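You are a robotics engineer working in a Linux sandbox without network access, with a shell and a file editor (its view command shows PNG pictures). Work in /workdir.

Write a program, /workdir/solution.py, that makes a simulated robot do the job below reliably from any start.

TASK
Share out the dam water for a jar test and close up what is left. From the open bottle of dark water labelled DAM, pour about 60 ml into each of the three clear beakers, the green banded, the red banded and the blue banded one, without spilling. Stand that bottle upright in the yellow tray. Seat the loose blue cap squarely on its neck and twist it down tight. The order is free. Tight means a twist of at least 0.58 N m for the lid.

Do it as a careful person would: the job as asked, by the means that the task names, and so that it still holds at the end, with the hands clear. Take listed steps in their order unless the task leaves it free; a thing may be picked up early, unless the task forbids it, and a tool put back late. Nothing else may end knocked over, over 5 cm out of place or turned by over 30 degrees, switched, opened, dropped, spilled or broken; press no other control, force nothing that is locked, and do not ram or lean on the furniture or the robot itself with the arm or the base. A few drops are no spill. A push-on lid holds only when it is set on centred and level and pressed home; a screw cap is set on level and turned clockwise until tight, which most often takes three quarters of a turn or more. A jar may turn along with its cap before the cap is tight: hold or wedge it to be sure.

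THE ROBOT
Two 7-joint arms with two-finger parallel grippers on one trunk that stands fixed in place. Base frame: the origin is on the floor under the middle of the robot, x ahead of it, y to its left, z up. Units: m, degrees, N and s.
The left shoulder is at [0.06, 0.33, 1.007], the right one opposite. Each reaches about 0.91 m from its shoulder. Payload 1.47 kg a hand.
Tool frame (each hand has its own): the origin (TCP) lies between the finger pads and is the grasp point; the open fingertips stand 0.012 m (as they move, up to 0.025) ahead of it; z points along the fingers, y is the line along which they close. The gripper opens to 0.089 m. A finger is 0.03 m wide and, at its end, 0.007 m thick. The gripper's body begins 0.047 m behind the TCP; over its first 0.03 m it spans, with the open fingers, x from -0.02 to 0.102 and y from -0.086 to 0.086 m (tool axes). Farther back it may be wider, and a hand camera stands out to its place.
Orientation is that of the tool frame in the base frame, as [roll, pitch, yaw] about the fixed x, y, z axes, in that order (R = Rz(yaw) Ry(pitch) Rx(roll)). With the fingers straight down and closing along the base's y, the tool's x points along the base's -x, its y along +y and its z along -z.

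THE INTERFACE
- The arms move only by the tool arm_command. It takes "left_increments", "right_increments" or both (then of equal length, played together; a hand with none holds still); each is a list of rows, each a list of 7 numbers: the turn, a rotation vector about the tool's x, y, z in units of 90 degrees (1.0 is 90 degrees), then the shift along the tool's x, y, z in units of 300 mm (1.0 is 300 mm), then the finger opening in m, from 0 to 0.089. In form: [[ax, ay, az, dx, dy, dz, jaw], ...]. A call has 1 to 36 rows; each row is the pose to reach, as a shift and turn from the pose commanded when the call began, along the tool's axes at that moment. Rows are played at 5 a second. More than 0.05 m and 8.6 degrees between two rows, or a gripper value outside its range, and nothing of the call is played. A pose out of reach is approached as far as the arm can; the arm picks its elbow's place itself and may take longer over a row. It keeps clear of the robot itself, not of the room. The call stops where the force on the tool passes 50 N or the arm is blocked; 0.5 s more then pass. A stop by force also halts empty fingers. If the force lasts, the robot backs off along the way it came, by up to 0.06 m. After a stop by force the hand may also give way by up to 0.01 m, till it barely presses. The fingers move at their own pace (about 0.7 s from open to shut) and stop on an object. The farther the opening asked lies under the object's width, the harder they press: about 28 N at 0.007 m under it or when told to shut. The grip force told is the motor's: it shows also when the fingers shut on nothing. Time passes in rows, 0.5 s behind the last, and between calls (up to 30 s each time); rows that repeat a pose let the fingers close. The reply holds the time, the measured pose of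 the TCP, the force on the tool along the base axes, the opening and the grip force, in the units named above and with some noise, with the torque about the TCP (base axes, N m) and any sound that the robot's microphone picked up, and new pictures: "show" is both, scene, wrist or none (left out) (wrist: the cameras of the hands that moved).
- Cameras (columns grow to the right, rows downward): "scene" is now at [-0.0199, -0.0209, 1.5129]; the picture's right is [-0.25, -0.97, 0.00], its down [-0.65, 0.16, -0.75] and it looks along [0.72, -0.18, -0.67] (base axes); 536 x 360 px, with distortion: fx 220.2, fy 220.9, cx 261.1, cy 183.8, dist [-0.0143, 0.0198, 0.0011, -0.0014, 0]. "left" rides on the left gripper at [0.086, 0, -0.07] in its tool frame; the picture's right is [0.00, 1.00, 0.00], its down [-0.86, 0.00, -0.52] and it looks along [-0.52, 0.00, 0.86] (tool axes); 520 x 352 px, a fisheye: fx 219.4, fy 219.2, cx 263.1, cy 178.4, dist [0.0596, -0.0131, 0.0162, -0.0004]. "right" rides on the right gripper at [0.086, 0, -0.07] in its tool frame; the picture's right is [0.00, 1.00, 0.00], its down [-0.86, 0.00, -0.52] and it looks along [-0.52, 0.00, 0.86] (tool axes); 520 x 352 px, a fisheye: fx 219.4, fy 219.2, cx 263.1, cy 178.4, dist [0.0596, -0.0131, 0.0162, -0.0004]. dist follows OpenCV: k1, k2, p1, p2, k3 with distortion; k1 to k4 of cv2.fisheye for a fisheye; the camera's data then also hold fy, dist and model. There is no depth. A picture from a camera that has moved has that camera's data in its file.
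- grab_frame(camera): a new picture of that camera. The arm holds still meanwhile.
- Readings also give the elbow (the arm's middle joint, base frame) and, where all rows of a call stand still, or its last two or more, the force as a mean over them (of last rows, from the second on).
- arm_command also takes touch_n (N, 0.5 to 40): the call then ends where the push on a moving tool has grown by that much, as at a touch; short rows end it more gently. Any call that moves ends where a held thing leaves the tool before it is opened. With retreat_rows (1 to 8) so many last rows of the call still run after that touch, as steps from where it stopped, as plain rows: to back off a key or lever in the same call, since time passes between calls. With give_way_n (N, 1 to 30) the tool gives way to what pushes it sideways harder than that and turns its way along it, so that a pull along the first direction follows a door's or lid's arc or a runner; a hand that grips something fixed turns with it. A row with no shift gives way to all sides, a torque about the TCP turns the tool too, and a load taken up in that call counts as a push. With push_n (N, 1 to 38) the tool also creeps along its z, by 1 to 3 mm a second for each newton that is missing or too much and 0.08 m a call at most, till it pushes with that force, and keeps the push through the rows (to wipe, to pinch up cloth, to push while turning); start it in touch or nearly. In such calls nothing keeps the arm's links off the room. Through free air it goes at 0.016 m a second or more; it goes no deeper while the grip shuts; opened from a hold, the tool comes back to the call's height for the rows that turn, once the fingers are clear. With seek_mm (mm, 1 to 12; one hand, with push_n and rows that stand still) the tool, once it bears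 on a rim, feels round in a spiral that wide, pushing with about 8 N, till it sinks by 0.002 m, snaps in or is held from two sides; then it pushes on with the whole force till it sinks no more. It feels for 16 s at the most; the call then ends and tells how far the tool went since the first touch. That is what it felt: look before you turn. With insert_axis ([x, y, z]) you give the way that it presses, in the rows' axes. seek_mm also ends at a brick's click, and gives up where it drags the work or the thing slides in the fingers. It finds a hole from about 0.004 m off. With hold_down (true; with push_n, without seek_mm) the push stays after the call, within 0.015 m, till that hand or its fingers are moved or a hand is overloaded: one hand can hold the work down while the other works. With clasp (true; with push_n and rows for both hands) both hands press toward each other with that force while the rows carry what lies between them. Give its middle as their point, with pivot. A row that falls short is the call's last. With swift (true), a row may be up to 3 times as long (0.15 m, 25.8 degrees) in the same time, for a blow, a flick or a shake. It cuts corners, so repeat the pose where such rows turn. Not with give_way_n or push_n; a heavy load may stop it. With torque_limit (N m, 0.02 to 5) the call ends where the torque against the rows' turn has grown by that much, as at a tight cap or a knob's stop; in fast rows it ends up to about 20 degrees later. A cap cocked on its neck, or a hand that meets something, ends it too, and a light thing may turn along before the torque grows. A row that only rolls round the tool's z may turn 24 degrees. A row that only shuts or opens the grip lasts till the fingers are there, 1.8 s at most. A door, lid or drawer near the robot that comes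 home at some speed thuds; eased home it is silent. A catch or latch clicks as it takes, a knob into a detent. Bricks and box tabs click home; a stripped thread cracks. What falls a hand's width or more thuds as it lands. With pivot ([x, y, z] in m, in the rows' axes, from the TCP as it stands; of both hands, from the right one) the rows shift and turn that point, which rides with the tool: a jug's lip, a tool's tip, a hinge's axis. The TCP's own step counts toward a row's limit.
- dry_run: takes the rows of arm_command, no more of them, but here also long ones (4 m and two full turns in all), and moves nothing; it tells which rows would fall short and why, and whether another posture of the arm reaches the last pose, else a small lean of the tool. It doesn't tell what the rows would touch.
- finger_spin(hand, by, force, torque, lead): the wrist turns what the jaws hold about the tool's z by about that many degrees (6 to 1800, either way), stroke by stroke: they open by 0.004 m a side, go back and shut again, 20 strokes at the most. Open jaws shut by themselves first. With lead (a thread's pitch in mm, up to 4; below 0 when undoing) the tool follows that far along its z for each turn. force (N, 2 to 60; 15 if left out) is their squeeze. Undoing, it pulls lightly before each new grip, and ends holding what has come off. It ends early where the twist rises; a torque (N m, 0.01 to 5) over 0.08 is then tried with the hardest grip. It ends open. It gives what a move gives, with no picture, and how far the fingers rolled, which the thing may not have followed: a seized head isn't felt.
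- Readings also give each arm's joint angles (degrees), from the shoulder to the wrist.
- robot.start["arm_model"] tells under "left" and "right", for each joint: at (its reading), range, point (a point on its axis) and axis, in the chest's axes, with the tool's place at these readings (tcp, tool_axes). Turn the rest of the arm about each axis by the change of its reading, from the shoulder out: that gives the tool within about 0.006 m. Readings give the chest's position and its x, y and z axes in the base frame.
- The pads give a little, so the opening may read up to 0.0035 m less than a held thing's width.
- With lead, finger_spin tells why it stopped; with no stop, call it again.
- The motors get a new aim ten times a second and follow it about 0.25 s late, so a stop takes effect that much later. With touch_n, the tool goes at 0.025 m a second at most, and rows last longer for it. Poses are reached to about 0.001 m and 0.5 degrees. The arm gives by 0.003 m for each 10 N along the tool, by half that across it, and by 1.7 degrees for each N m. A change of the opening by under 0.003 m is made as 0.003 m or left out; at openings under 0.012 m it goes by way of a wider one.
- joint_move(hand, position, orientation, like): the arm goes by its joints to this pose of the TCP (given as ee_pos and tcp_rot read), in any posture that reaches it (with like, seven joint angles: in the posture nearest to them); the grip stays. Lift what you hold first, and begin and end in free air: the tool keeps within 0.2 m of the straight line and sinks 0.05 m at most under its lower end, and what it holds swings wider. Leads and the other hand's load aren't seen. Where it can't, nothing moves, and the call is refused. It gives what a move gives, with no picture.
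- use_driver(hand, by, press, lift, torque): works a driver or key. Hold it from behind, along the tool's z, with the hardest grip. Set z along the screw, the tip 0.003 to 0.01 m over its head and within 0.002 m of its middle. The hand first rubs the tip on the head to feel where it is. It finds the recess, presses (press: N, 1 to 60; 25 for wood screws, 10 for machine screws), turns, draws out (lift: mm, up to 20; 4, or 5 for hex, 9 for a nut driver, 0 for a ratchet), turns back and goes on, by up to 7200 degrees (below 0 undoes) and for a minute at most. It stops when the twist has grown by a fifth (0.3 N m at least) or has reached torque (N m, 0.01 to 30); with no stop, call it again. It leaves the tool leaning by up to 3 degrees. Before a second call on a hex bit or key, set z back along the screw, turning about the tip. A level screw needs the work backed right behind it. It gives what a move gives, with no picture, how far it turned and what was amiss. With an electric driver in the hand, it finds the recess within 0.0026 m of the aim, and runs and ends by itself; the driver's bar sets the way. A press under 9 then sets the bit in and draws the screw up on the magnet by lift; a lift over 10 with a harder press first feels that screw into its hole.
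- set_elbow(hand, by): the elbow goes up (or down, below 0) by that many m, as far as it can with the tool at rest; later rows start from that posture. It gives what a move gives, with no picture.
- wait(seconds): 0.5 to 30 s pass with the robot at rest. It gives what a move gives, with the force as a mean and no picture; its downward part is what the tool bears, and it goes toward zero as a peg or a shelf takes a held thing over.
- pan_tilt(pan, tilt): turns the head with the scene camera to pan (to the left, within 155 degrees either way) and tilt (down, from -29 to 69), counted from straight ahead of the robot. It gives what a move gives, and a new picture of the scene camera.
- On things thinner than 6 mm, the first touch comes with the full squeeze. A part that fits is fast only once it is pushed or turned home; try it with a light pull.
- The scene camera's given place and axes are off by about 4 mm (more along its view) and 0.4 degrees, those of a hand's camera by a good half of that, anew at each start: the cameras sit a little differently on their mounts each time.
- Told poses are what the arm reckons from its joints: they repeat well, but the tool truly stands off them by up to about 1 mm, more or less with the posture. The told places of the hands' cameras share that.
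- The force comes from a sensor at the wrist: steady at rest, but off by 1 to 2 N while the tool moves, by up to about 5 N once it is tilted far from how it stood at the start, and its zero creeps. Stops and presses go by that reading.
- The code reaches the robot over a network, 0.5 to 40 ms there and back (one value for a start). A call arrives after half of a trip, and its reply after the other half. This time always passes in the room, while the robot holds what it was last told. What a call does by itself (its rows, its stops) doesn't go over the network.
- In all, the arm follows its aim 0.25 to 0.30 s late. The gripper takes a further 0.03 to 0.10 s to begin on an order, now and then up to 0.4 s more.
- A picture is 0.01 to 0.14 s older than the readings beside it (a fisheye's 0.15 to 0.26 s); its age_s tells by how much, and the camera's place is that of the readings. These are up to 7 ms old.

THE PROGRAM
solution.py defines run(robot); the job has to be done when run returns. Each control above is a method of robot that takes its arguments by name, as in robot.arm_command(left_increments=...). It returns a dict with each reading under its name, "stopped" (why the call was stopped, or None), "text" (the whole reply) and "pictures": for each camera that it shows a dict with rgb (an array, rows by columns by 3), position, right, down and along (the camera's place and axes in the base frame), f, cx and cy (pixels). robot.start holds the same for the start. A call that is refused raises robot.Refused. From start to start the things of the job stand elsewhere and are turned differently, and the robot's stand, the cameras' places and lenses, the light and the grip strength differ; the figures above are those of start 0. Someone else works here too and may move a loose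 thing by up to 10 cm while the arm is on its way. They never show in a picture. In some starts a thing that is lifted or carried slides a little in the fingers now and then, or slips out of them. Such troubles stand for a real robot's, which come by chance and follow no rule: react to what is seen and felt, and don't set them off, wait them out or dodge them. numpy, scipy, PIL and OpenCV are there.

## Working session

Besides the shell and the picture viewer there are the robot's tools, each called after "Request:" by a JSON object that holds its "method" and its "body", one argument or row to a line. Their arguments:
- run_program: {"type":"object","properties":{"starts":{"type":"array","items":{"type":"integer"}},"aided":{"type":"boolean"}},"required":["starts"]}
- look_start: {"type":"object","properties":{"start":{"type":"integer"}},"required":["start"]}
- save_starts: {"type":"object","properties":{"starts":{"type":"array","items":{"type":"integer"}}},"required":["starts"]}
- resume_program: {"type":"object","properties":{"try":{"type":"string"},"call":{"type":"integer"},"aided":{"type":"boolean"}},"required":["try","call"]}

Start 0 reads:
t: 0.0
left_ee_pos: [0.3169, 0.0457, 1.1808]
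left_tcp_rot: [180.0, 0.0, -180.0]
left_ft_force: [0.0, 0.0, 0.0]
left_moment: [0.0, 0.0, 0.0]
left_width: 0.0887
left_finger_force: 0.0
left_joint angles: [43.3, -14.3, 3.7, 96.4, 0.9, 97.9, -133.0]
left_elbow: [0.0419, 0.3422, 1.3041]
right_ee_pos: [0.2765, -0.2772, 1.2034]
right_tcp_rot: [-180.0, 0.0, -180.0]
right_ft_force: [0.0, 0.0, 0.0]
right_moment: [0.0, 0.0, 0.0]
right_width: 0.0887
right_finger_force: 0.0
right_joint angles: [65.7, -47.7, -21.5, 110.0, -17.4, 114.6, -136.6]
right_elbow: [0.0018, -0.5059, 1.24]
chest position: [0.0001, 0.0001, 1.0071]
chest axes: [[1.0, 0.0, 0.0], [0.0, 1.0, 0.0], [0.0, 0.0, 1.0]]
head pan, tilt: [-14.3, 41.8]
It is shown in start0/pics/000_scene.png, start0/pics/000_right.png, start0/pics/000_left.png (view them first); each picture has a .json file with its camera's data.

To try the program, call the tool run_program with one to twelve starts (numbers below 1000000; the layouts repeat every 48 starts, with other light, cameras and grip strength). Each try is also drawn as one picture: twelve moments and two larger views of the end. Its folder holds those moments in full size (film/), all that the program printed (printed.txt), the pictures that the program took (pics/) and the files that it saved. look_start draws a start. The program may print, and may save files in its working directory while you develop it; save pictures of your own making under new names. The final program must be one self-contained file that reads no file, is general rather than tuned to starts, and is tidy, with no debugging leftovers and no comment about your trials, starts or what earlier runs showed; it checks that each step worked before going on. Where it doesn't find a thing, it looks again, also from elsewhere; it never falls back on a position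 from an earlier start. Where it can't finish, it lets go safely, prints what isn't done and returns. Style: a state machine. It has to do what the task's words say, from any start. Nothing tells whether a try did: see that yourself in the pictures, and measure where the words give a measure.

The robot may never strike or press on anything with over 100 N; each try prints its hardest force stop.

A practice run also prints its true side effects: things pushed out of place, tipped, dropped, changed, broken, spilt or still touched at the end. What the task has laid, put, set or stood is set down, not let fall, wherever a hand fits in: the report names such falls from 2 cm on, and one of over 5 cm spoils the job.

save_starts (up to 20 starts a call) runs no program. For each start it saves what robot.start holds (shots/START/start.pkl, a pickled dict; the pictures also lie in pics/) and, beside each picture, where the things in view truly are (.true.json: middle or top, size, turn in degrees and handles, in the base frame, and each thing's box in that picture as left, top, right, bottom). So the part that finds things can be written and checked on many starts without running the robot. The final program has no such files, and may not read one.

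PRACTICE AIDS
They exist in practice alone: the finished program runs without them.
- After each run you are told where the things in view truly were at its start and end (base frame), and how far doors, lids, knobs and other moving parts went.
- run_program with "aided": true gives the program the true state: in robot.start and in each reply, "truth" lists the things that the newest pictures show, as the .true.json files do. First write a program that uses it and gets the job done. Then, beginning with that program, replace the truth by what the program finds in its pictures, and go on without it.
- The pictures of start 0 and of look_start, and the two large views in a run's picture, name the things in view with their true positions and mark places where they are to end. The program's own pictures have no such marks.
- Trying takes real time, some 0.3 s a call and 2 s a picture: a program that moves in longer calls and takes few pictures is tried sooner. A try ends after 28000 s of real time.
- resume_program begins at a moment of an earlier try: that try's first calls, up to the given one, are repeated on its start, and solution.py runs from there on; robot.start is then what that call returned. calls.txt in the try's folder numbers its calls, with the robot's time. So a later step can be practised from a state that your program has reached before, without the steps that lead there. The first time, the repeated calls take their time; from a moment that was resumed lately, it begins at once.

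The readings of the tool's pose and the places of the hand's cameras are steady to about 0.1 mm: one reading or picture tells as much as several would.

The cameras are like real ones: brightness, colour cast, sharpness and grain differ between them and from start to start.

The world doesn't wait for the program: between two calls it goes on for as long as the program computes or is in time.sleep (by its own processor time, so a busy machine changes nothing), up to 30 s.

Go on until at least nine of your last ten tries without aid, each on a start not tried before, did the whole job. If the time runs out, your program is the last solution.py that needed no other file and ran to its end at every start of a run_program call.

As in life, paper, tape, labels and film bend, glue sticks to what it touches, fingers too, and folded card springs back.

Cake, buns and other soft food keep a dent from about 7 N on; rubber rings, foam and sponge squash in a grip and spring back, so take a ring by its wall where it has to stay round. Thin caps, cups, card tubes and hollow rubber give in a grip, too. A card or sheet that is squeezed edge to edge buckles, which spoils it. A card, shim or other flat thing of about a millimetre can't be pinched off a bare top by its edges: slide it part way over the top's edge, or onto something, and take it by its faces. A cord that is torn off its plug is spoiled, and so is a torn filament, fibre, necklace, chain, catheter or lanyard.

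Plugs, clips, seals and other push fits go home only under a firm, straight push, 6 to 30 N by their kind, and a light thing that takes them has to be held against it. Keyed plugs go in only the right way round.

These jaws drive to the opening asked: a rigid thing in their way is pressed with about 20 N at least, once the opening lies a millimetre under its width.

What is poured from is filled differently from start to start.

```bash
cd /workdir; ls -laR . | head -50; cat start0/pics/*.json; nproc; free -g; python3 -V; python3 -c "import cv2, scipy, numpy; print(cv2.__version__, scipy.__version__, numpy.__version__)"
```

```text
.:
total 16
drwxr-xr-x  4 agent agent 4096 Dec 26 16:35 .
drwxr-xr-x 22 root  root  4096 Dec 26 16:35 ..
drwxr-xr-x  2 agent agent 4096 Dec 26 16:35 pics
drwxr-xr-x  3 agent agent 4096 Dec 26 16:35 start0

./pics:
total 8
drwxr-xr-x 2 agent agent 4096 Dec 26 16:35 .
drwxr-xr-x 4 agent agent 4096 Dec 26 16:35 ..

./start0:
total 12
drwxr-xr-x 3 agent agent 4096 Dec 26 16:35 .
drwxr-xr-x 4 agent agent 4096 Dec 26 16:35 ..
drwxr-xr-x 2 agent agent 4096 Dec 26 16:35 pics

./start0/pics:
total 772
drwxr-xr-x 2 agent agent   4096 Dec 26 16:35 .
drwxr-xr-x 3 agent agent   4096 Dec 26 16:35 ..
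-rw-r--r-- 1 agent agent    273 Jan  1  1970 000_left.json
-rw-r--r-- 1 agent agent 252634 Jan  1  1970 000_left.png
-rw-r--r-- 1 agent agent    273 Jan  1  1970 000_right.json
-rw-r--r-- 1 agent agent 234845 Jan  1  1970 000_right.png
-rw-r--r-- 1 agent agent    280 Jan  1  1970 000_scene.json
-rw-r--r-- 1 agent agent 275122 Jan  1  1970 000_scene.png
{"position": [0.2324, 0.0448, 1.2506], "right": [-0.0001, 1.0, 0.0009], "down": [0.8563, -0.0004, 0.5166], "along": [0.5166, 0.0009, -0.8563], "f": 219.4, "cx": 263.1, "cy": 178.4, "fy": 219.2, "dist": [0.0596, -0.0131, 0.0162, -0.0004], "model": "fisheye", "age_s": 0.168}{"position": [0.1901, -0.2774, 1.2735], "right": [-0.0014, 1.0, 0.0002], "down": [0.8556, 0.0011, 0.5176], "along": [0.5176, 0.0009, -0.8556], "f": 219.4, "cx": 263.1, "cy": 178.4, "fy": 219.2, "dist": [0.0596, -0.0131, 0.0162, -0.0004], "model": "fisheye", "age_s": 0.186}{"position": [-0.0199, -0.0209, 1.5129], "right": [-0.2463, -0.9692, 0.0], "down": [-0.6458, 0.1641, -0.7456], "along": [0.7227, -0.1836, -0.6663], "f": 220.2, "cx": 261.1, "cy": 183.8, "fy": 220.9, "dist": [-0.0143, 0.0198, 0.0011, -0.0014, 0], "model": "radial", "age_s": 0.042}2
               total        used        free      shared  buff/cache   available
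Mem:               3           0           3           0           0           3
Swap:              0           0           0
Python 3.13.15
4.12.0 1.16.1 2.3.5
```

View /workdir/start0/pics/000_scene.png

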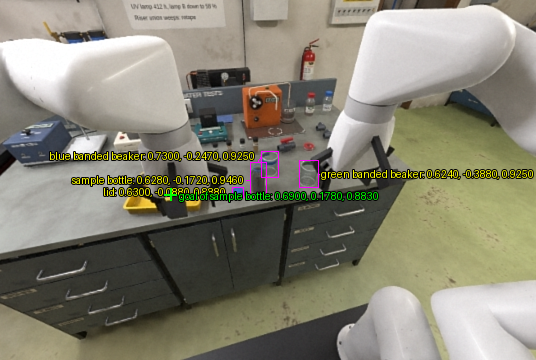

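View /workdir/start0/pics/000_right.png

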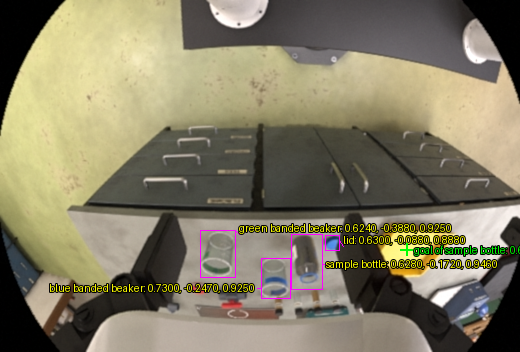

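View /workdir/start0/pics/000_left.png

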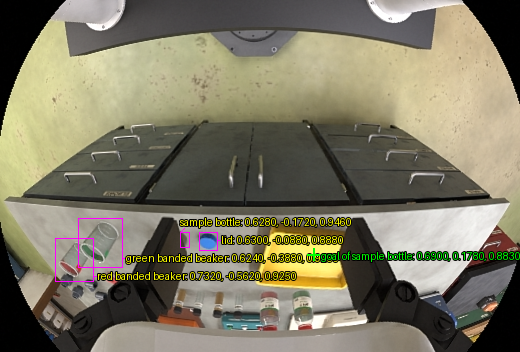

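Request:
{"method": "save_starts", "body": {
  "starts": [0,1,2,3,4,5,6,7,8,9,10,11,12,13,14,15,16,17,18,19]
}}

```text
shots/0: start.pkl, pics/000_scene.true.json, pics/000_right.true.json, pics/000_left.true.json
shots/1: start.pkl, pics/000_scene.true.json, pics/000_right.true.json, pics/000_left.true.json
shots/2: start.pkl, pics/000_scene.true.json, pics/000_right.true.json, pics/000_left.true.json
shots/3: start.pkl, pics/000_scene.true.json, pics/000_right.true.json, pics/000_left.true.json
shots/4: start.pkl, pics/000_scene.true.json, pics/000_right.true.json, pics/000_left.true.json
shots/5: start.pkl, pics/000_scene.true.json, pics/000_right.true.json, pics/000_left.true.json
shots/6: start.pkl, pics/000_scene.true.json, pics/000_right.true.json, pics/000_left.true.json
shots/7: start.pkl, pics/000_scene.true.json, pics/000_right.true.json, pics/000_left.true.json
shots/8: start.pkl, pics/000_scene.true.json, pics/000_right.true.json, pics/000_left.true.json
shots/9: start.pkl, pics/000_scene.true.json, pics/000_right.true.json, pics/000_left.true.json
shots/10: start.pkl, pics/000_scene.true.json, pics/000_right.true.json, pics/000_left.true.json
shots/11: start.pkl, pics/000_scene.true.json, pics/000_right.true.json, pics/000_left.true.json
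shots/12: start.pkl, pics/000_scene.true.json, pics/000_right.true.json, pics/000_left.true.json
shots/13: start.pkl, pics/000_scene.true.json, pics/000_right.true.json, pics/000_left.true.json
shots/14: start.pkl, pics/000_scene.true.json, pics/000_right.true.json, pics/000_left.true.json
shots/15: start.pkl, pics/000_scene.true.json, pics/000_right.true.json, pics/000_left.true.json
shots/16: start.pkl, pics/000_scene.true.json, pics/000_right.true.json, pics/000_left.true.json
shots/17: start.pkl, pics/000_scene.true.json, pics/000_right.true.json, pics/000_left.true.json
shots/18: start.pkl, pics/000_scene.true.json, pics/000_right.true.json, pics/000_left.true.json
shots/19: start.pkl, pics/000_scene.true.json, pics/000_right.true.json, pics/000_left.true.json
```

Request:
{"method": "look_start", "body": {
  "start": 1
}}

```text
t: 0.0
left_ee_pos: [0.532, 0.0423, 1.1808]
left_tcp_rot: [-180.0, 0.0, -179.9]
left_ft_force: [0.0, 0.0, 0.0]
left_moment: [0.0, 0.0, 0.0]
left_width: 0.0888
left_finger_force: 0.1
left_joint angles: [17.6, 27.5, 25.8, 45.6, -12.3, 108.9, -143.0]
left_elbow: [0.222, 0.254, 1.245]
right_ee_pos: [0.383, -0.3304, 1.2066]
right_tcp_rot: [-180.0, 0.1, -179.9]
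right_ft_force: [0.0, 0.0, 0.0]
right_moment: [0.0, 0.0, 0.0]
right_width: 0.0888
right_finger_force: 0.1
right_joint angles: [85.0, -45.5, -41.4, 96.7, -31.8, 116.6, -142.5]
right_elbow: [0.0792, -0.514, 1.2409]
chest position: [-0.0001, 0.0001, 1.0071]
chest axes: [[1.0, 0.0, 0.0], [0.0, 1.0, 0.0], [0.0, 0.0, 1.0]]
head pan, tilt: [-6.6, 29.0]
pictures: runs/002_start1/pics/000_scene.png, runs/002_start1/pics/000_right.png, runs/002_start1/pics/000_left.png
```

Request:
{"method": "save_starts", "body": {
  "starts": [20,21,22,23,24,25,26,27,28,29,30,31,32,33,34,35,36,37,38,39]
}}

```text
shots/20: start.pkl, pics/000_scene.true.json, pics/000_right.true.json, pics/000_left.true.json
shots/21: start.pkl, pics/000_scene.true.json, pics/000_right.true.json, pics/000_left.true.json
shots/22: start.pkl, pics/000_scene.true.json, pics/000_right.true.json, pics/000_left.true.json
shots/23: start.pkl, pics/000_scene.true.json, pics/000_right.true.json, pics/000_left.true.json
shots/24: start.pkl, pics/000_scene.true.json, pics/000_right.true.json, pics/000_left.true.json
shots/25: start.pkl, pics/000_scene.true.json, pics/000_right.true.json, pics/000_left.true.json
shots/26: start.pkl, pics/000_scene.true.json, pics/000_right.true.json, pics/000_left.true.json
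shots/27: start.pkl, pics/000_scene.true.json, pics/000_right.true.json, pics/000_left.true.json
shots/28: start.pkl, pics/000_scene.true.json, pics/000_right.true.json, pics/000_left.true.json
shots/29: start.pkl, pics/000_scene.true.json, pics/000_right.true.json, pics/000_left.true.json
shots/30: start.pkl, pics/000_scene.true.json, pics/000_right.true.json, pics/000_left.true.json
shots/31: start.pkl, pics/000_scene.true.json, pics/000_right.true.json, pics/000_left.true.json
shots/32: start.pkl, pics/000_scene.true.json, pics/000_right.true.json, pics/000_left.true.json
shots/33: start.pkl, pics/000_scene.true.json, pics/000_right.true.json, pics/000_left.true.json
shots/34: start.pkl, pics/000_scene.true.json, pics/000_right.true.json, pics/000_left.true.json
shots/35: start.pkl, pics/000_scene.true.json, pics/000_right.true.json, pics/000_left.true.json
shots/36: start.pkl, pics/000_scene.true.json, pics/000_right.true.json, pics/000_left.true.json
shots/37: start.pkl, pics/000_scene.true.json, pics/000_right.true.json, pics/000_left.true.json
shots/38: start.pkl, pics/000_scene.true.json, pics/000_right.true.json, pics/000_left.true.json
shots/39: start.pkl, pics/000_scene.true.json, pics/000_right.true.json, pics/000_left.true.json
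```

Request:
{"method": "save_starts", "body": {
  "starts": [40,41,42,43,44,45,46,47]
}}

```text
shots/40: start.pkl, pics/000_scene.true.json, pics/000_right.true.json, pics/000_left.true.json
shots/41: start.pkl, pics/000_scene.true.json, pics/000_right.true.json, pics/000_left.true.json
shots/42: start.pkl, pics/000_scene.true.json, pics/000_right.true.json, pics/000_left.true.json
shots/43: start.pkl, pics/000_scene.true.json, pics/000_right.true.json, pics/000_left.true.json
shots/44: start.pkl, pics/000_scene.true.json, pics/000_right.true.json, pics/000_left.true.json
shots/45: start.pkl, pics/000_scene.true.json, pics/000_right.true.json, pics/000_left.true.json
shots/46: start.pkl, pics/000_scene.true.json, pics/000_right.true.json, pics/000_left.true.json
shots/47: start.pkl, pics/000_scene.true.json, pics/000_right.true.json, pics/000_left.true.json
```

```bash
cd /workdir; cat shots/0/pics/000_scene.true.json; echo; cat shots/0/pics/000_left.true.json; echo; python3 -c "
import pickle
s=pickle.load(open('shots/0/start.pkl','rb'))
for k,v in s.items():
    if k=='pictures':
        for c,p in v.items(): print(c,{a:(b if a!='rgb' else b.shape) for a,b in p.items()})
    else: print(k,':',v)
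"
```

```text
{"time_s": 0.0, "things": [{"name": "sample bottle", "centre": [0.628, -0.172, 0.946], "size": [0.06, 0.06, 0.133], "yaw": 33.0, "tilt": 0, "foot_top_z": [0.88, 1.013], "box": [250, 162, 266, 195]}, {"name": "green banded beaker", "centre": [0.624, -0.388, 0.925], "size": [0.072, 0.072, 0.09], "yaw": -125.0, "tilt": 0, "foot_top_z": [0.88, 0.97], "box": [299, 160, 318, 187]}, {"name": "red banded beaker", "centre": [0.732, -0.562, 0.925], "size": [0.072, 0.072, 0.09], "yaw": -106.0, "tilt": 0, "foot_top_z": [0.88, 0.97]}, {"name": "blue banded beaker", "centre": [0.73, -0.247, 0.925], "size": [0.072, 0.072, 0.09], "yaw": 15.0, "tilt": 0, "foot_top_z": [0.88, 0.97], "box": [261, 151, 278, 177]}, {"name": "yellow fittings tray", "top": [0.69, 0.178, 0.883], "size": [0.22, 0.16], "yaw": -101.0}, {"name": "lid", "centre": [0.63, -0.088, 0.888], "size": [0.042, 0.042, 0.016], "yaw": 0.0, "tilt": 0, "foot_top_z": [0.88, 0.896], "box": [232, 187, 243, 197]}]}
{"time_s": 0.0, "things": [{"name": "sample bottle", "centre": [0.628, -0.172, 0.946], "size": [0.06, 0.06, 0.133], "yaw": 33.0, "tilt": 0, "foot_top_z": [0.88, 1.013], "box": [180, 232, 189, 247]}, {"name": "green banded beaker", "centre": [0.624, -0.388, 0.925], "size": [0.072, 0.072, 0.09], "yaw": -125.0, "tilt": 0, "foot_top_z": [0.88, 0.97], "box": [78, 218, 122, 267]}, {"name": "red banded beaker", "centre": [0.732, -0.562, 0.925], "size": [0.072, 0.072, 0.09], "yaw": -106.0, "tilt": 0, "foot_top_z": [0.88, 0.97], "box": [55, 238, 93, 281]}, {"name": "blue banded beaker", "centre": [0.73, -0.247, 0.925], "size": [0.072, 0.072, 0.09], "yaw": 15.0, "tilt": 0, "foot_top_z": [0.88, 0.97]}, {"name": "yellow fittings tray", "top": [0.69, 0.178, 0.883], "size": [0.22, 0.16], "yaw": -101.0}, {"name": "lid", "centre":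 [0.63, -0.088, 0.888], "size": [0.042, 0.042, 0.016], "yaw": 0.0, "tilt": 0, "foot_top_z": [0.88, 0.896], "box": [199, 232, 217, 250]}]}
stopped : None
text : t: 0.0
left_ee_pos: [0.3169, 0.0457, 1.1808]
left_tcp_rot: [180.0, 0.0, -180.0]
left_ft_force: [0.0, 0.0, 0.0]
left_moment: [0.0, 0.0, 0.0]
left_width: 0.0887
left_finger_force: 0.0
left_joint angles: [43.3, -14.3, 3.7, 96.4, 0.9, 97.9, -133.0]
left_elbow: [0.0419, 0.3422, 1.3041]
right_ee_pos: [0.2765, -0.2772, 1.2034]
right_tcp_rot: [-180.0, 0.0, -180.0]
right_ft_force: [0.0, 0.0, 0.0]
right_moment: [0.0, 0.0, 0.0]
right_width: 0.0887
right_finger_force: 0.0
right_joint angles: [65.7, -47.7, -21.5, 110.0, -17.4, 114.6, -136.6]
right_elbow: [0.0018, -0.5059, 1.24]
chest position: [0.0001, 0.0001, 1.0071]
chest axes: [[1.0, 0.0, 0.0], [0.0, 1.0, 0.0], [0.0, 0.0, 1.0]]
head pan, tilt: [-14.3, 41.8]
t : 0.0
left_ee_pos : [0.3169, 0.0457, 1.1808]
left_tcp_rot : [180.0, 0.0, -180.0]
left_ft_force : [0.0, 0.0, 0.0]
left_moment : [0.0, 0.0, 0.0]
left_width : 0.0887
left_finger_force : 0.0
left_joint angles : [43.3, -14.3, 3.7, 96.4, 0.9, 97.9, -133.0]
left_elbow : [0.0419, 0.3422, 1.3041]
right_ee_pos : [0.2765, -0.2772, 1.2034]
right_tcp_rot : [-180.0, 0.0, -180.0]
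right_ft_force : [0.0, 0.0, 0.0]
right_moment : [0.0, 0.0, 0.0]
right_width : 0.0887
right_finger_force : 0.0
right_joint angles : [65.7, -47.7, -21.5, 110.0, -17.4, 114.6, -136.6]
right_elbow : [0.0018, -0.5059, 1.24]
chest position : [0.0001, 0.0001, 1.0071]
chest axes : [[1.0, 0.0, 0.0], [0.0, 1.0, 0.0], [0.0, 0.0, 1.0]]
head pan, tilt : [-14.3, 41.8]
scene {'position': array([-0.0199, -0.0209,  1.5129]), 'right': array([-0.2463, -0.9692,  0.    ]), 'down': array([-0.6458,  0.1641, -0.7456]), 'along': array([ 0.7227, -0.1836, -0.6663]), 'f': 220.2, 'cx': 261.1, 'cy': 183.8, 'fy': 220.9, 'dist': array([-0.0143,  0.0198,  0.0011, -0.0014,  0.    ]), 'model': 'radial', 'age_s': 0.042, 'rgb': (360, 536, 3)}
right {'position': array([ 0.1901, -0.2774,  1.2735]), 'right': array([-1.4e-03,  1.0e+00,  2.0e-04]), 'down': array([0.8556, 0.0011, 0.5176]), 'along': array([ 0.5176,  0.0009, -0.8556]), 'f': 219.4, 'cx': 263.1, 'cy': 178.4, 'fy': 219.2, 'dist': array([ 0.0596, -0.0131,  0.0162, -0.0004]), 'model': 'fisheye', 'age_s': 0.186, 'rgb': (352, 520, 3)}
left {'position': array([0.2324, 0.0448, 1.2506]), 'right': array([-1.e-04,  1.e+00,  9.e-04]), 'down': array([ 8.563e-01, -4.000e-04,  5.166e-01]), 'along': array([ 0.5166,  0.0009, -0.8563]), 'f': 219.4, 'cx': 263.1, 'cy': 178.4, 'fy': 219.2, 'dist': array([ 0.0596, -0.0131,  0.0162, -0.0004]), 'model': 'fisheye', 'age_s': 0.168, 'rgb': (352, 520, 3)}
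arm_model : {'left': {'at': [43.25, -14.29, 3.72, 96.38, 0.92, 97.93, -133.04], 'range': [[-175.0, 175.0], [-116.0, 118.0], [-175.0, 175.0], [-3.0, 181.0], [-175.0, 175.0], [-95.0, 178.0], [-175.0, 175.0]], 'point': [[0.06, 0.33, 0.0], [0.06, 0.33, 0.0], [0.0073, 0.3796, 0.2839], [0.042, 0.3423, 0.2969], [0.2653, 0.1012, 0.4206], [0.2653, 0.1012, 0.4206], [0.3171, 0.0457, 0.3236]], 'axis': [[0.0, 0.0, -1.0], [0.6852, 0.7284, 0.0], [0.1798, -0.1692, -0.969], [0.7295, 0.6838, 0.016], [-0.6758, 0.7242, -0.1372], [0.7311, 0.6823, 0.0], [0.0005, -0.0005, 1.0]], 'slides': [False, False, False, False, False, False, False], 'tcp': [0.317, 0.0458, 0.1738], 'tool_axes': [[-1.0, 0.0003, 0.0005], [0.0003, 1.0, 0.0005], [-0.0005, 0.0005, -1.0]]}, 'right': {'at': [65.67, -47.75, -21.47, 110.04, -17.36, 114.58, -136.61], 'range': [[-175.0, 175.0], [-116.0, 118.0], [-175.0, 175.0], [-3.0, 181.0], [-175.0, 175.0], [-95.0, 178.0], [-175.0, 175.0]], 'point': [[0.06, -0.33, 0.0], [0.06, -0.33, 0.0], [-0.0293, -0.5276, 0.197], [0.0017, -0.5056, 0.2332], [0.2212, -0.3294, 0.4431], [0.2212, -0.3294, 0.4431], [0.2765, -0.2772, 0.3462]], 'axis': [[0.0, 0.0, 1.0], [-0.9112, 0.412, 0.0], [-0.3049, -0.6744, 0.6724], [-0.7466, 0.6076, 0.2709], [0.66, 0.6251, 0.4167], [-0.6876, 0.7261, -0.0003], [0.0007, 0.0003, -1.0]], 'slides': [False, False, False, False, False, False, False], 'tcp': [0.2766, -0.2771, 0.1964], 'tool_axes': [[-1.0, -0.0009, -0.0007], [-0.0009, 1.0, 0.0003], [0.0007, 0.0003, -1.0]]}}
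```

View /workdir/runs/002_start1/pics/000_scene.png

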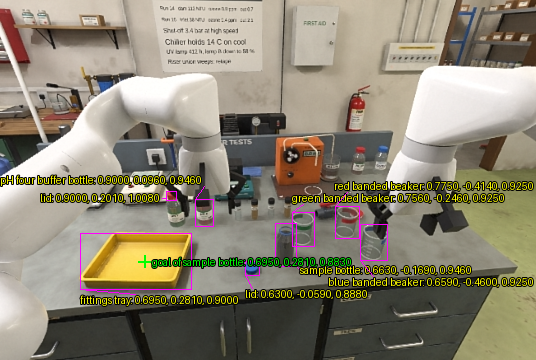

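```bash
cd /workdir; cat > lay.py <<'E'
import json,pickle,numpy as np
names=set()
for s in range(48):
    T={}
    for c in ['scene','left','right']:
        for t in json.load(open(f'shots/{s}/pics/000_{c}.true.json'))['things']:
            key=t['name']
            if key=='lid' and t['centre'][2]>0.95: key='lid_other%.2f'%t['centre'][1]
            T[key]=t; names.add((t['name'],tuple(t['size'])))
    st=pickle.load(open(f'shots/{s}/start.pkl','rb'))
    def f(n):
        if n not in T: return '   --   '
        t=T[n]; c=t.get('centre',t.get('top')); return '%.3f,%6.3f'%(c[0],c[1])
    b=T['sample bottle']
    print('%2d'%s,'B',f('sample bottle'),b['foot_top_z'],'%4d'%b['yaw'],'L',f('lid'),'G',f('green banded beaker'),'R',f('red banded beaker'),'Bl',f('blue banded beaker'),'T',f('yellow fittings tray'),T.get('yellow fittings tray',{}).get('yaw'),'|',np.round(st['left_ee_pos'],2),np.round(st['right_ee_pos'],2), st['head pan, tilt'])
for n in sorted(names): print(n)
E
python3 lay.py
```

```text
 0 B 0.628,-0.172 [0.88, 1.013]   33 L 0.630,-0.088 G 0.624,-0.388 R 0.732,-0.562 Bl 0.730,-0.247 T 0.690, 0.178 -101.0 | [0.32 0.05 1.18] [ 0.28 -0.28  1.2 ] [-14.3, 41.8]
 1 B 0.663,-0.169 [0.88, 1.013]   88 L 0.630,-0.059 G 0.756,-0.246 R 0.775,-0.414 Bl 0.659,-0.460 T 0.695, 0.281 -98.0 | [0.53 0.04 1.18] [ 0.38 -0.33  1.21] [-6.6, 29.0]
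 2 B 0.760, 0.255 [0.88, 1.013]    2 L    --    G 0.757,-0.057 R 0.592,-0.216 Bl 0.711,-0.185 T 0.727, 0.557 83.0 | [0.31 0.23 1.22] [ 0.37 -0.12  1.21] [0.2, 30.1]
 3 B 0.837, 0.069 [0.88, 1.013]   40 L    --    G 0.800,-0.107 R 0.689,-0.470 Bl 0.801,-0.303 T 0.740, 0.401 -109.0 | [0.3  0.11 1.26] [ 0.35 -0.18  1.23] [-6.0, 47.4]
 4 B 0.758,-0.115 [0.88, 1.013] -175 L    --    G 0.751,-0.215 R 0.774,-0.378 Bl 0.648,-0.404 T 0.695, 0.318 -55.0 | [0.31 0.08 1.27] [ 0.32 -0.23  1.21] [-2.7, 33.5]
 5 B 0.698, 0.397 [0.88, 1.013]   48 L    --    G 0.693,-0.032 R 0.725,-0.182 Bl 0.612, 0.123 T 0.675, 0.624 -97.0 | [0.28 0.27 1.24] [ 0.32 -0.03  1.18] [10.1, 51.6]
 6 B 0.827, 0.062 [0.88, 1.013]  -41 L    --    G 0.837,-0.169 R 0.763,-0.293 Bl 0.720, 0.005 T 0.709, 0.270 0.0 | [0.36 0.17 1.26] [ 0.3  -0.11  1.28] [8.8, 42.1]
 7 B 0.761,-0.002 [0.88, 1.013] -160 L    --    G 0.843,-0.126 R 0.759,-0.346 Bl 0.710,-0.204 T 0.739, 0.249 -2.0 | [0.37 0.13 1.22] [ 0.34 -0.19  1.23] [4.3, 31.9]
 8 B 0.747, 0.117 [0.88, 1.013]   14 L    --    G 0.750,-0.101 R 0.624,-0.328 Bl 0.629,-0.057 T 0.693, 0.380 81.0 | [0.35 0.17 1.25] [ 0.29 -0.13  1.31] [-2.7, 41.1]
 9 B 0.793,-0.161 [0.88, 1.013]  112 L 0.680,-0.105 G 0.669,-0.322 R 0.717,-0.511 Bl 0.816,-0.363 T 0.743, 0.123 137.0 | [0.53 0.04 1.18] [ 0.3  -0.25  1.2 ] [-14.1, 43.6]
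10 B 0.801,-0.105 [0.88, 1.013] -104 L    --    G 0.842,-0.350 R 0.796,-0.465 Bl 0.662,-0.304 T 0.740, 0.288 137.0 | [0.32 0.04 1.18] [ 0.26 -0.19  1.31] [-2.3, 36.0]
11 B 0.784, 0.282 [0.88, 1.013] -147 L    --    G 0.594,-0.029 R 0.758,-0.348 Bl 0.731,-0.093 T 0.715, 0.497 -172.0 | [0.34 0.2  1.27] [ 0.38 -0.07  1.22] [-3.4, 37.6]
12 B 0.720, 0.034 [0.88, 1.013] -140 L 0.630,-0.023 G 0.698,-0.195 R 0.581,-0.447 Bl 0.588,-0.160 T 0.648, 0.236 -93.0 | [0.36 0.15 1.23] [ 0.35 -0.17  1.21] [-11.8, 45.0]
13 B 0.779, 0.275 [0.88, 1.013]  -39 L    --    G 0.589,-0.006 R 0.726,-0.113 Bl 0.620, 0.148 T 0.729, 0.494 -90.0 | [0.31 0.23 1.27] [ 0.38 -0.09  1.18] [7.4, 34.8]
14 B 0.711, 0.181 [0.88, 1.013]  108 L 0.630, 0.230 G 0.717, 0.088 R 0.720,-0.045 Bl 0.611,-0.001 T 0.672, 0.420 -109.0 | [0.31 0.24 1.21] [ 0.31 -0.09  1.25] [5.8, 41.8]
15 B 0.761, 0.007 [0.88, 1.013]  173 L    --    G 0.749,-0.125 R 0.828,-0.276 Bl 0.664,-0.353 T 0.700, 0.219 -109.0 | [0.31 0.09 1.29] [ 0.34 -0.19  1.24] [-5.4, 47.3]
16 B 0.644, 0.095 [0.88, 1.013]  -71 L    --    G 0.767, 0.148 R 0.595,-0.202 Bl 0.661,-0.080 T 0.644, 0.570 80.0 | [0.28 0.15 1.29] [ 0.32 -0.04  1.23] [7.6, 30.8]
17 B 0.790, 0.139 [0.88, 1.013]   45 L 0.630, 0.201 G 0.764,-0.007 R 0.754,-0.247 Bl 0.719,-0.148 T 0.665, 0.556 7.0 | [0.35 0.18 1.22] [ 0.31 -0.07  1.27] [12.4, 37.1]
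18 B 0.725, 0.144 [0.88, 1.013]   99 L    --    G 0.767,-0.158 R 0.706,-0.272 Bl 0.704,-0.059 T 0.723, 0.426 -32.0 | [0.33 0.21 1.23] [ 0.37 -0.12  1.22] [5.5, 46.9]
19 B 0.742,-0.051 [0.88, 1.013]  116 L    --    G 0.617,-0.159 R 0.729,-0.476 Bl 0.597,-0.275 T 0.664, 0.133 9.0 | [0.32 0.05 1.26] [ 0.32 -0.22  1.27] [-8.5, 48.0]
20 B 0.728,-0.180 [0.88, 1.013]  -74 L    --    G 0.820,-0.211 R 0.678,-0.439 Bl 0.744,-0.323 T 0.763, 0.113 6.0 | [0.31 0.07 1.24] [ 0.33 -0.22  1.2 ] [-16.5, 35.2]
21 B 0.700, 0.043 [0.88, 1.013]  -58 L    --    G 0.796, 0.002 R 0.753,-0.192 Bl 0.702,-0.094 T 0.743, 0.502 -150.0 | [0.36 0.15 1.23] [ 0.3  -0.1   1.25] [18.4, 34.1]
22 B 0.710, 0.117 [0.88, 1.013]    8 L    --    G 0.735,-0.031 R 0.688,-0.288 Bl 0.578,-0.030 T 0.721, 0.317 -92.0 | [0.3  0.12 1.28] [ 0.31 -0.09  1.27] [11.5, 48.0]
23 B 0.748, 0.118 [0.88, 1.013] -142 L 0.630, 0.077 G 0.609,-0.251 R 0.776,-0.292 Bl 0.620,-0.062 T 0.688, 0.396 20.0 | [0.3  0.12 1.28] [ 0.37 -0.12  1.18] [4.5, 46.4]
24 B 0.776, 0.169 [0.88, 1.013]  175 L    --    G 0.765, 0.054 R 0.785,-0.292 Bl 0.702,-0.106 T 0.709, 0.342 -1.0 | [0.34 0.2  1.28] [ 0.3  -0.11  1.3 ] [3.3, 29.5]
25 B 0.736, 0.295 [0.88, 1.013]  -91 L    --    G 0.607, 0.035 R 0.753,-0.107 Bl 0.602, 0.178 T 0.690, 0.584 -102.0 | [0.25 0.2  1.3 ] [0.32 0.   1.22] [7.3, 48.3]
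26 B 0.709,-0.041 [0.88, 1.013]  143 L    --    G 0.793,-0.194 R 0.767,-0.461 Bl 0.653,-0.207 T 0.690, 0.181 87.0 | [0.31 0.08 1.28] [ 0.26 -0.18  1.29] [-8.4, 44.5]
27 B 0.713,-0.144 [0.88, 1.013]  -15 L 0.630,-0.085 G 0.605,-0.205 R 0.704,-0.470 Bl 0.590,-0.510 T 0.706, 0.214 107.0 | [0.53 0.03 1.18] [ 0.29 -0.26  1.2 ] [-3.2, 31.4]
28 B 0.689,-0.149 [0.88, 1.013]  144 L    --    G 0.793,-0.186 R 0.708,-0.442 Bl 0.777,-0.310 T 0.735, 0.176 132.0 | [0.31 0.08 1.26] [ 0.25 -0.2   1.3 ] [2.3, 41.9]
29 B 0.768, 0.240 [0.88, 1.013]  132 L    --    G 0.654, 0.036 R 0.680,-0.261 Bl 0.625,-0.129 T 0.642, 0.521 -90.0 | [0.25 0.2  1.29] [ 0.39 -0.07  1.18] [-4.5, 50.6]
30 B 0.648,-0.171 [0.88, 1.013]   72 L 0.630,-0.071 G 0.766,-0.183 R 0.781,-0.331 Bl 0.630,-0.413 T 0.666, 0.219 130.0 | [0.39 0.07 1.18] [ 0.33 -0.21  1.22] [2.5, 45.5]
31 B 0.591, 0.375 [0.88, 1.013] -135 L    --    G 0.785, 0.047 R 0.667,-0.300 Bl 0.659, 0.063 T 0.696, 0.603 -162.0 | [0.2  0.59 1.24] [ 0.32 -0.01  1.23] [4.7, 47.5]
32 B 0.769, 0.240 [0.88, 1.013]    1 L    --    G 0.728, 0.066 R 0.671,-0.079 Bl 0.595, 0.102 T 0.682, 0.460 161.0 | [0.29 0.26 1.21] [ 0.39 -0.07  1.18] [17.1, 32.1]
33 B 0.831, 0.179 [0.88, 1.013]  138 L    --    G 0.829, 0.045 R 0.808,-0.275 Bl 0.731,-0.169 T 0.762, 0.472 103.0 | [0.34 0.19 1.24] [ 0.38 -0.08  1.18] [-2.9, 31.0]
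34 B 0.785,-0.002 [0.88, 1.013] -155 L    --    G 0.802,-0.247 R 0.698,-0.504 Bl 0.828,-0.365 T 0.704, 0.232 -89.0 | [0.39 0.55 1.2 ] [ 0.35 -0.18  1.22] [-10.0, 28.4]
35 B 0.746,-0.176 [0.88, 1.013] -106 L    --    G 0.753,-0.411 R 0.625,-0.412 Bl 0.599,-0.259 T 0.664, 0.258 169.0 | [0.31 0.06 1.25] [ 0.3  -0.25  1.22] [1.6, 47.7]
36 B 0.681, 0.102 [0.88, 1.013]  -40 L    --    G 0.671,-0.184 R 0.679,-0.480 Bl 0.645,-0.298 T 0.721, 0.317 -72.0 | [0.37 0.58 1.21] [ 0.3  -0.12  1.27] [-7.4, 44.7]
37 B 0.766, 0.278 [0.88, 1.013] -127 L    --    G 0.787, 0.053 R 0.706,-0.158 Bl 0.615,-0.048 T 0.694, 0.547 -127.0 | [0.3  0.25 1.24] [ 0.32 -0.03  1.18] [7.3, 33.6]
38 B 0.649, 0.025 [0.88, 1.013]  -84 L 0.630, 0.246 G 0.785,-0.040 R 0.742,-0.233 Bl 0.613, 0.136 T 0.648, 0.573 93.0 | [0.34 0.19 1.2 ] [ 0.38 -0.11  1.22] [1.8, 32.2]
39 B 0.788,-0.040 [0.88, 1.013] -110 L 0.630,-0.024 G 0.584,-0.100 R 0.637,-0.492 Bl 0.590,-0.339 T 0.694, 0.243 51.0 | [0.37 0.12 1.22] [ 0.32 -0.23  1.23] [-0.1, 43.6]
40 B 0.716, 0.160 [0.88, 1.013]  -80 L    --    G 0.744,-0.018 R 0.795,-0.230 Bl 0.588,-0.034 T 0.692, 0.366 -160.0 | [0.32 0.23 1.25] [ 0.31 -0.08  1.25] [-1.5, 46.9]
41 B 0.769,-0.175 [0.88, 1.013]   14 L 0.630,-0.101 G 0.662,-0.339 R 0.666,-0.562 Bl 0.639,-0.220 T 0.634, 0.128 91.0 | [0.39 0.   1.18] [ 0.3  -0.26  1.21] [-15.9, 44.7]
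42 B 0.780,-0.074 [0.88, 1.013]  104 L    --    G 0.637,-0.159 R 0.631,-0.277 Bl 0.733,-0.262 T 0.709, 0.312 -2.0 | [0.3  0.12 1.28] [ 0.35 -0.18  1.23] [13.3, 32.8]
43 B 0.745,-0.185 [0.88, 1.013]   35 L    --    G 0.613,-0.148 R 0.631,-0.587 Bl 0.591,-0.331 T 0.681, 0.310 91.0 | [0.31 0.07 1.24] [ 0.29 -0.27  1.23] [-4.3, 49.0]
44 B 0.782, 0.138 [0.88, 1.013]   -2 L    --    G 0.801,-0.236 R 0.686,-0.444 Bl 0.756,-0.015 T 0.751, 0.386 -124.0 | [0.36 0.15 1.21] [ 0.37 -0.13  1.25] [-13.7, 47.1]
45 B 0.662,-0.071 [0.88, 1.013]    5 L    --    G 0.761,-0.105 R 0.697,-0.488 Bl 0.611,-0.309 T 0.711, 0.341 105.0 | [0.32 0.06 1.25] [ 0.4  -0.28  1.24] [2.8, 28.5]
46 B 0.801,-0.156 [0.88, 1.013]   30 L 0.680,-0.091 G 0.759,-0.435 R 0.637,-0.483 Bl 0.682,-0.311 T 0.721, 0.172 118.0 | [0.38 0.08 1.18] [ 0.33 -0.21  1.26] [-5.2, 46.6]
47 B 0.786, 0.189 [0.88, 1.013]  176 L    --    G 0.681, 0.076 R 0.712,-0.198 Bl 0.604,-0.167 T 0.692, 0.577 84.0 | [0.32 0.23 1.27] [ 0.31 -0.07  1.26] [1.4, 33.2]
('blue banded beaker', (0.072, 0.072, 0.09))
('fittings tray', (0.26, 0.2, 0.04))
('green banded beaker', (0.072, 0.072, 0.09))
('lid', (0.042, 0.042, 0.016))
('pH four buffer bottle', (0.06, 0.06, 0.133))
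('red banded beaker', (0.072, 0.072, 0.09))
('sample bottle', (0.06, 0.06, 0.133))
('yellow fittings tray', (0.22, 0.16))
```

```bash
cd /workdir; cat > mont.py <<'E'
import sys,cv2,numpy as np
def mont(files,out,cols=3,scale=1.0):
    ims=[cv2.imread(f) for f in files]
    ims=[cv2.resize(i,None,fx=scale,fy=scale,interpolation=cv2.INTER_CUBIC) for i in ims]
    h=max(i.shape[0] for i in ims); w=max(i.shape[1] for i in ims)
    rows=(len(ims)+cols-1)//cols
    M=np.zeros((rows*h,cols*w,3),np.uint8)
    for k,i in enumerate(ims):
        M[k//cols*h:k//cols*h+i.shape[0],k%cols*w:k%cols*w+i.shape[1]]=i
    cv2.imwrite(out,M)
if __name__=='__main__':
    mont(sys.argv[4:],sys.argv[1],int(sys.argv[2]),float(sys.argv[3]))
E
python3 mont.py /tmp/m.png 3 1 shots/{2,3,4,5,6,7,8,9,10}/pics/000_scene.png
```

```text
(no output)
```

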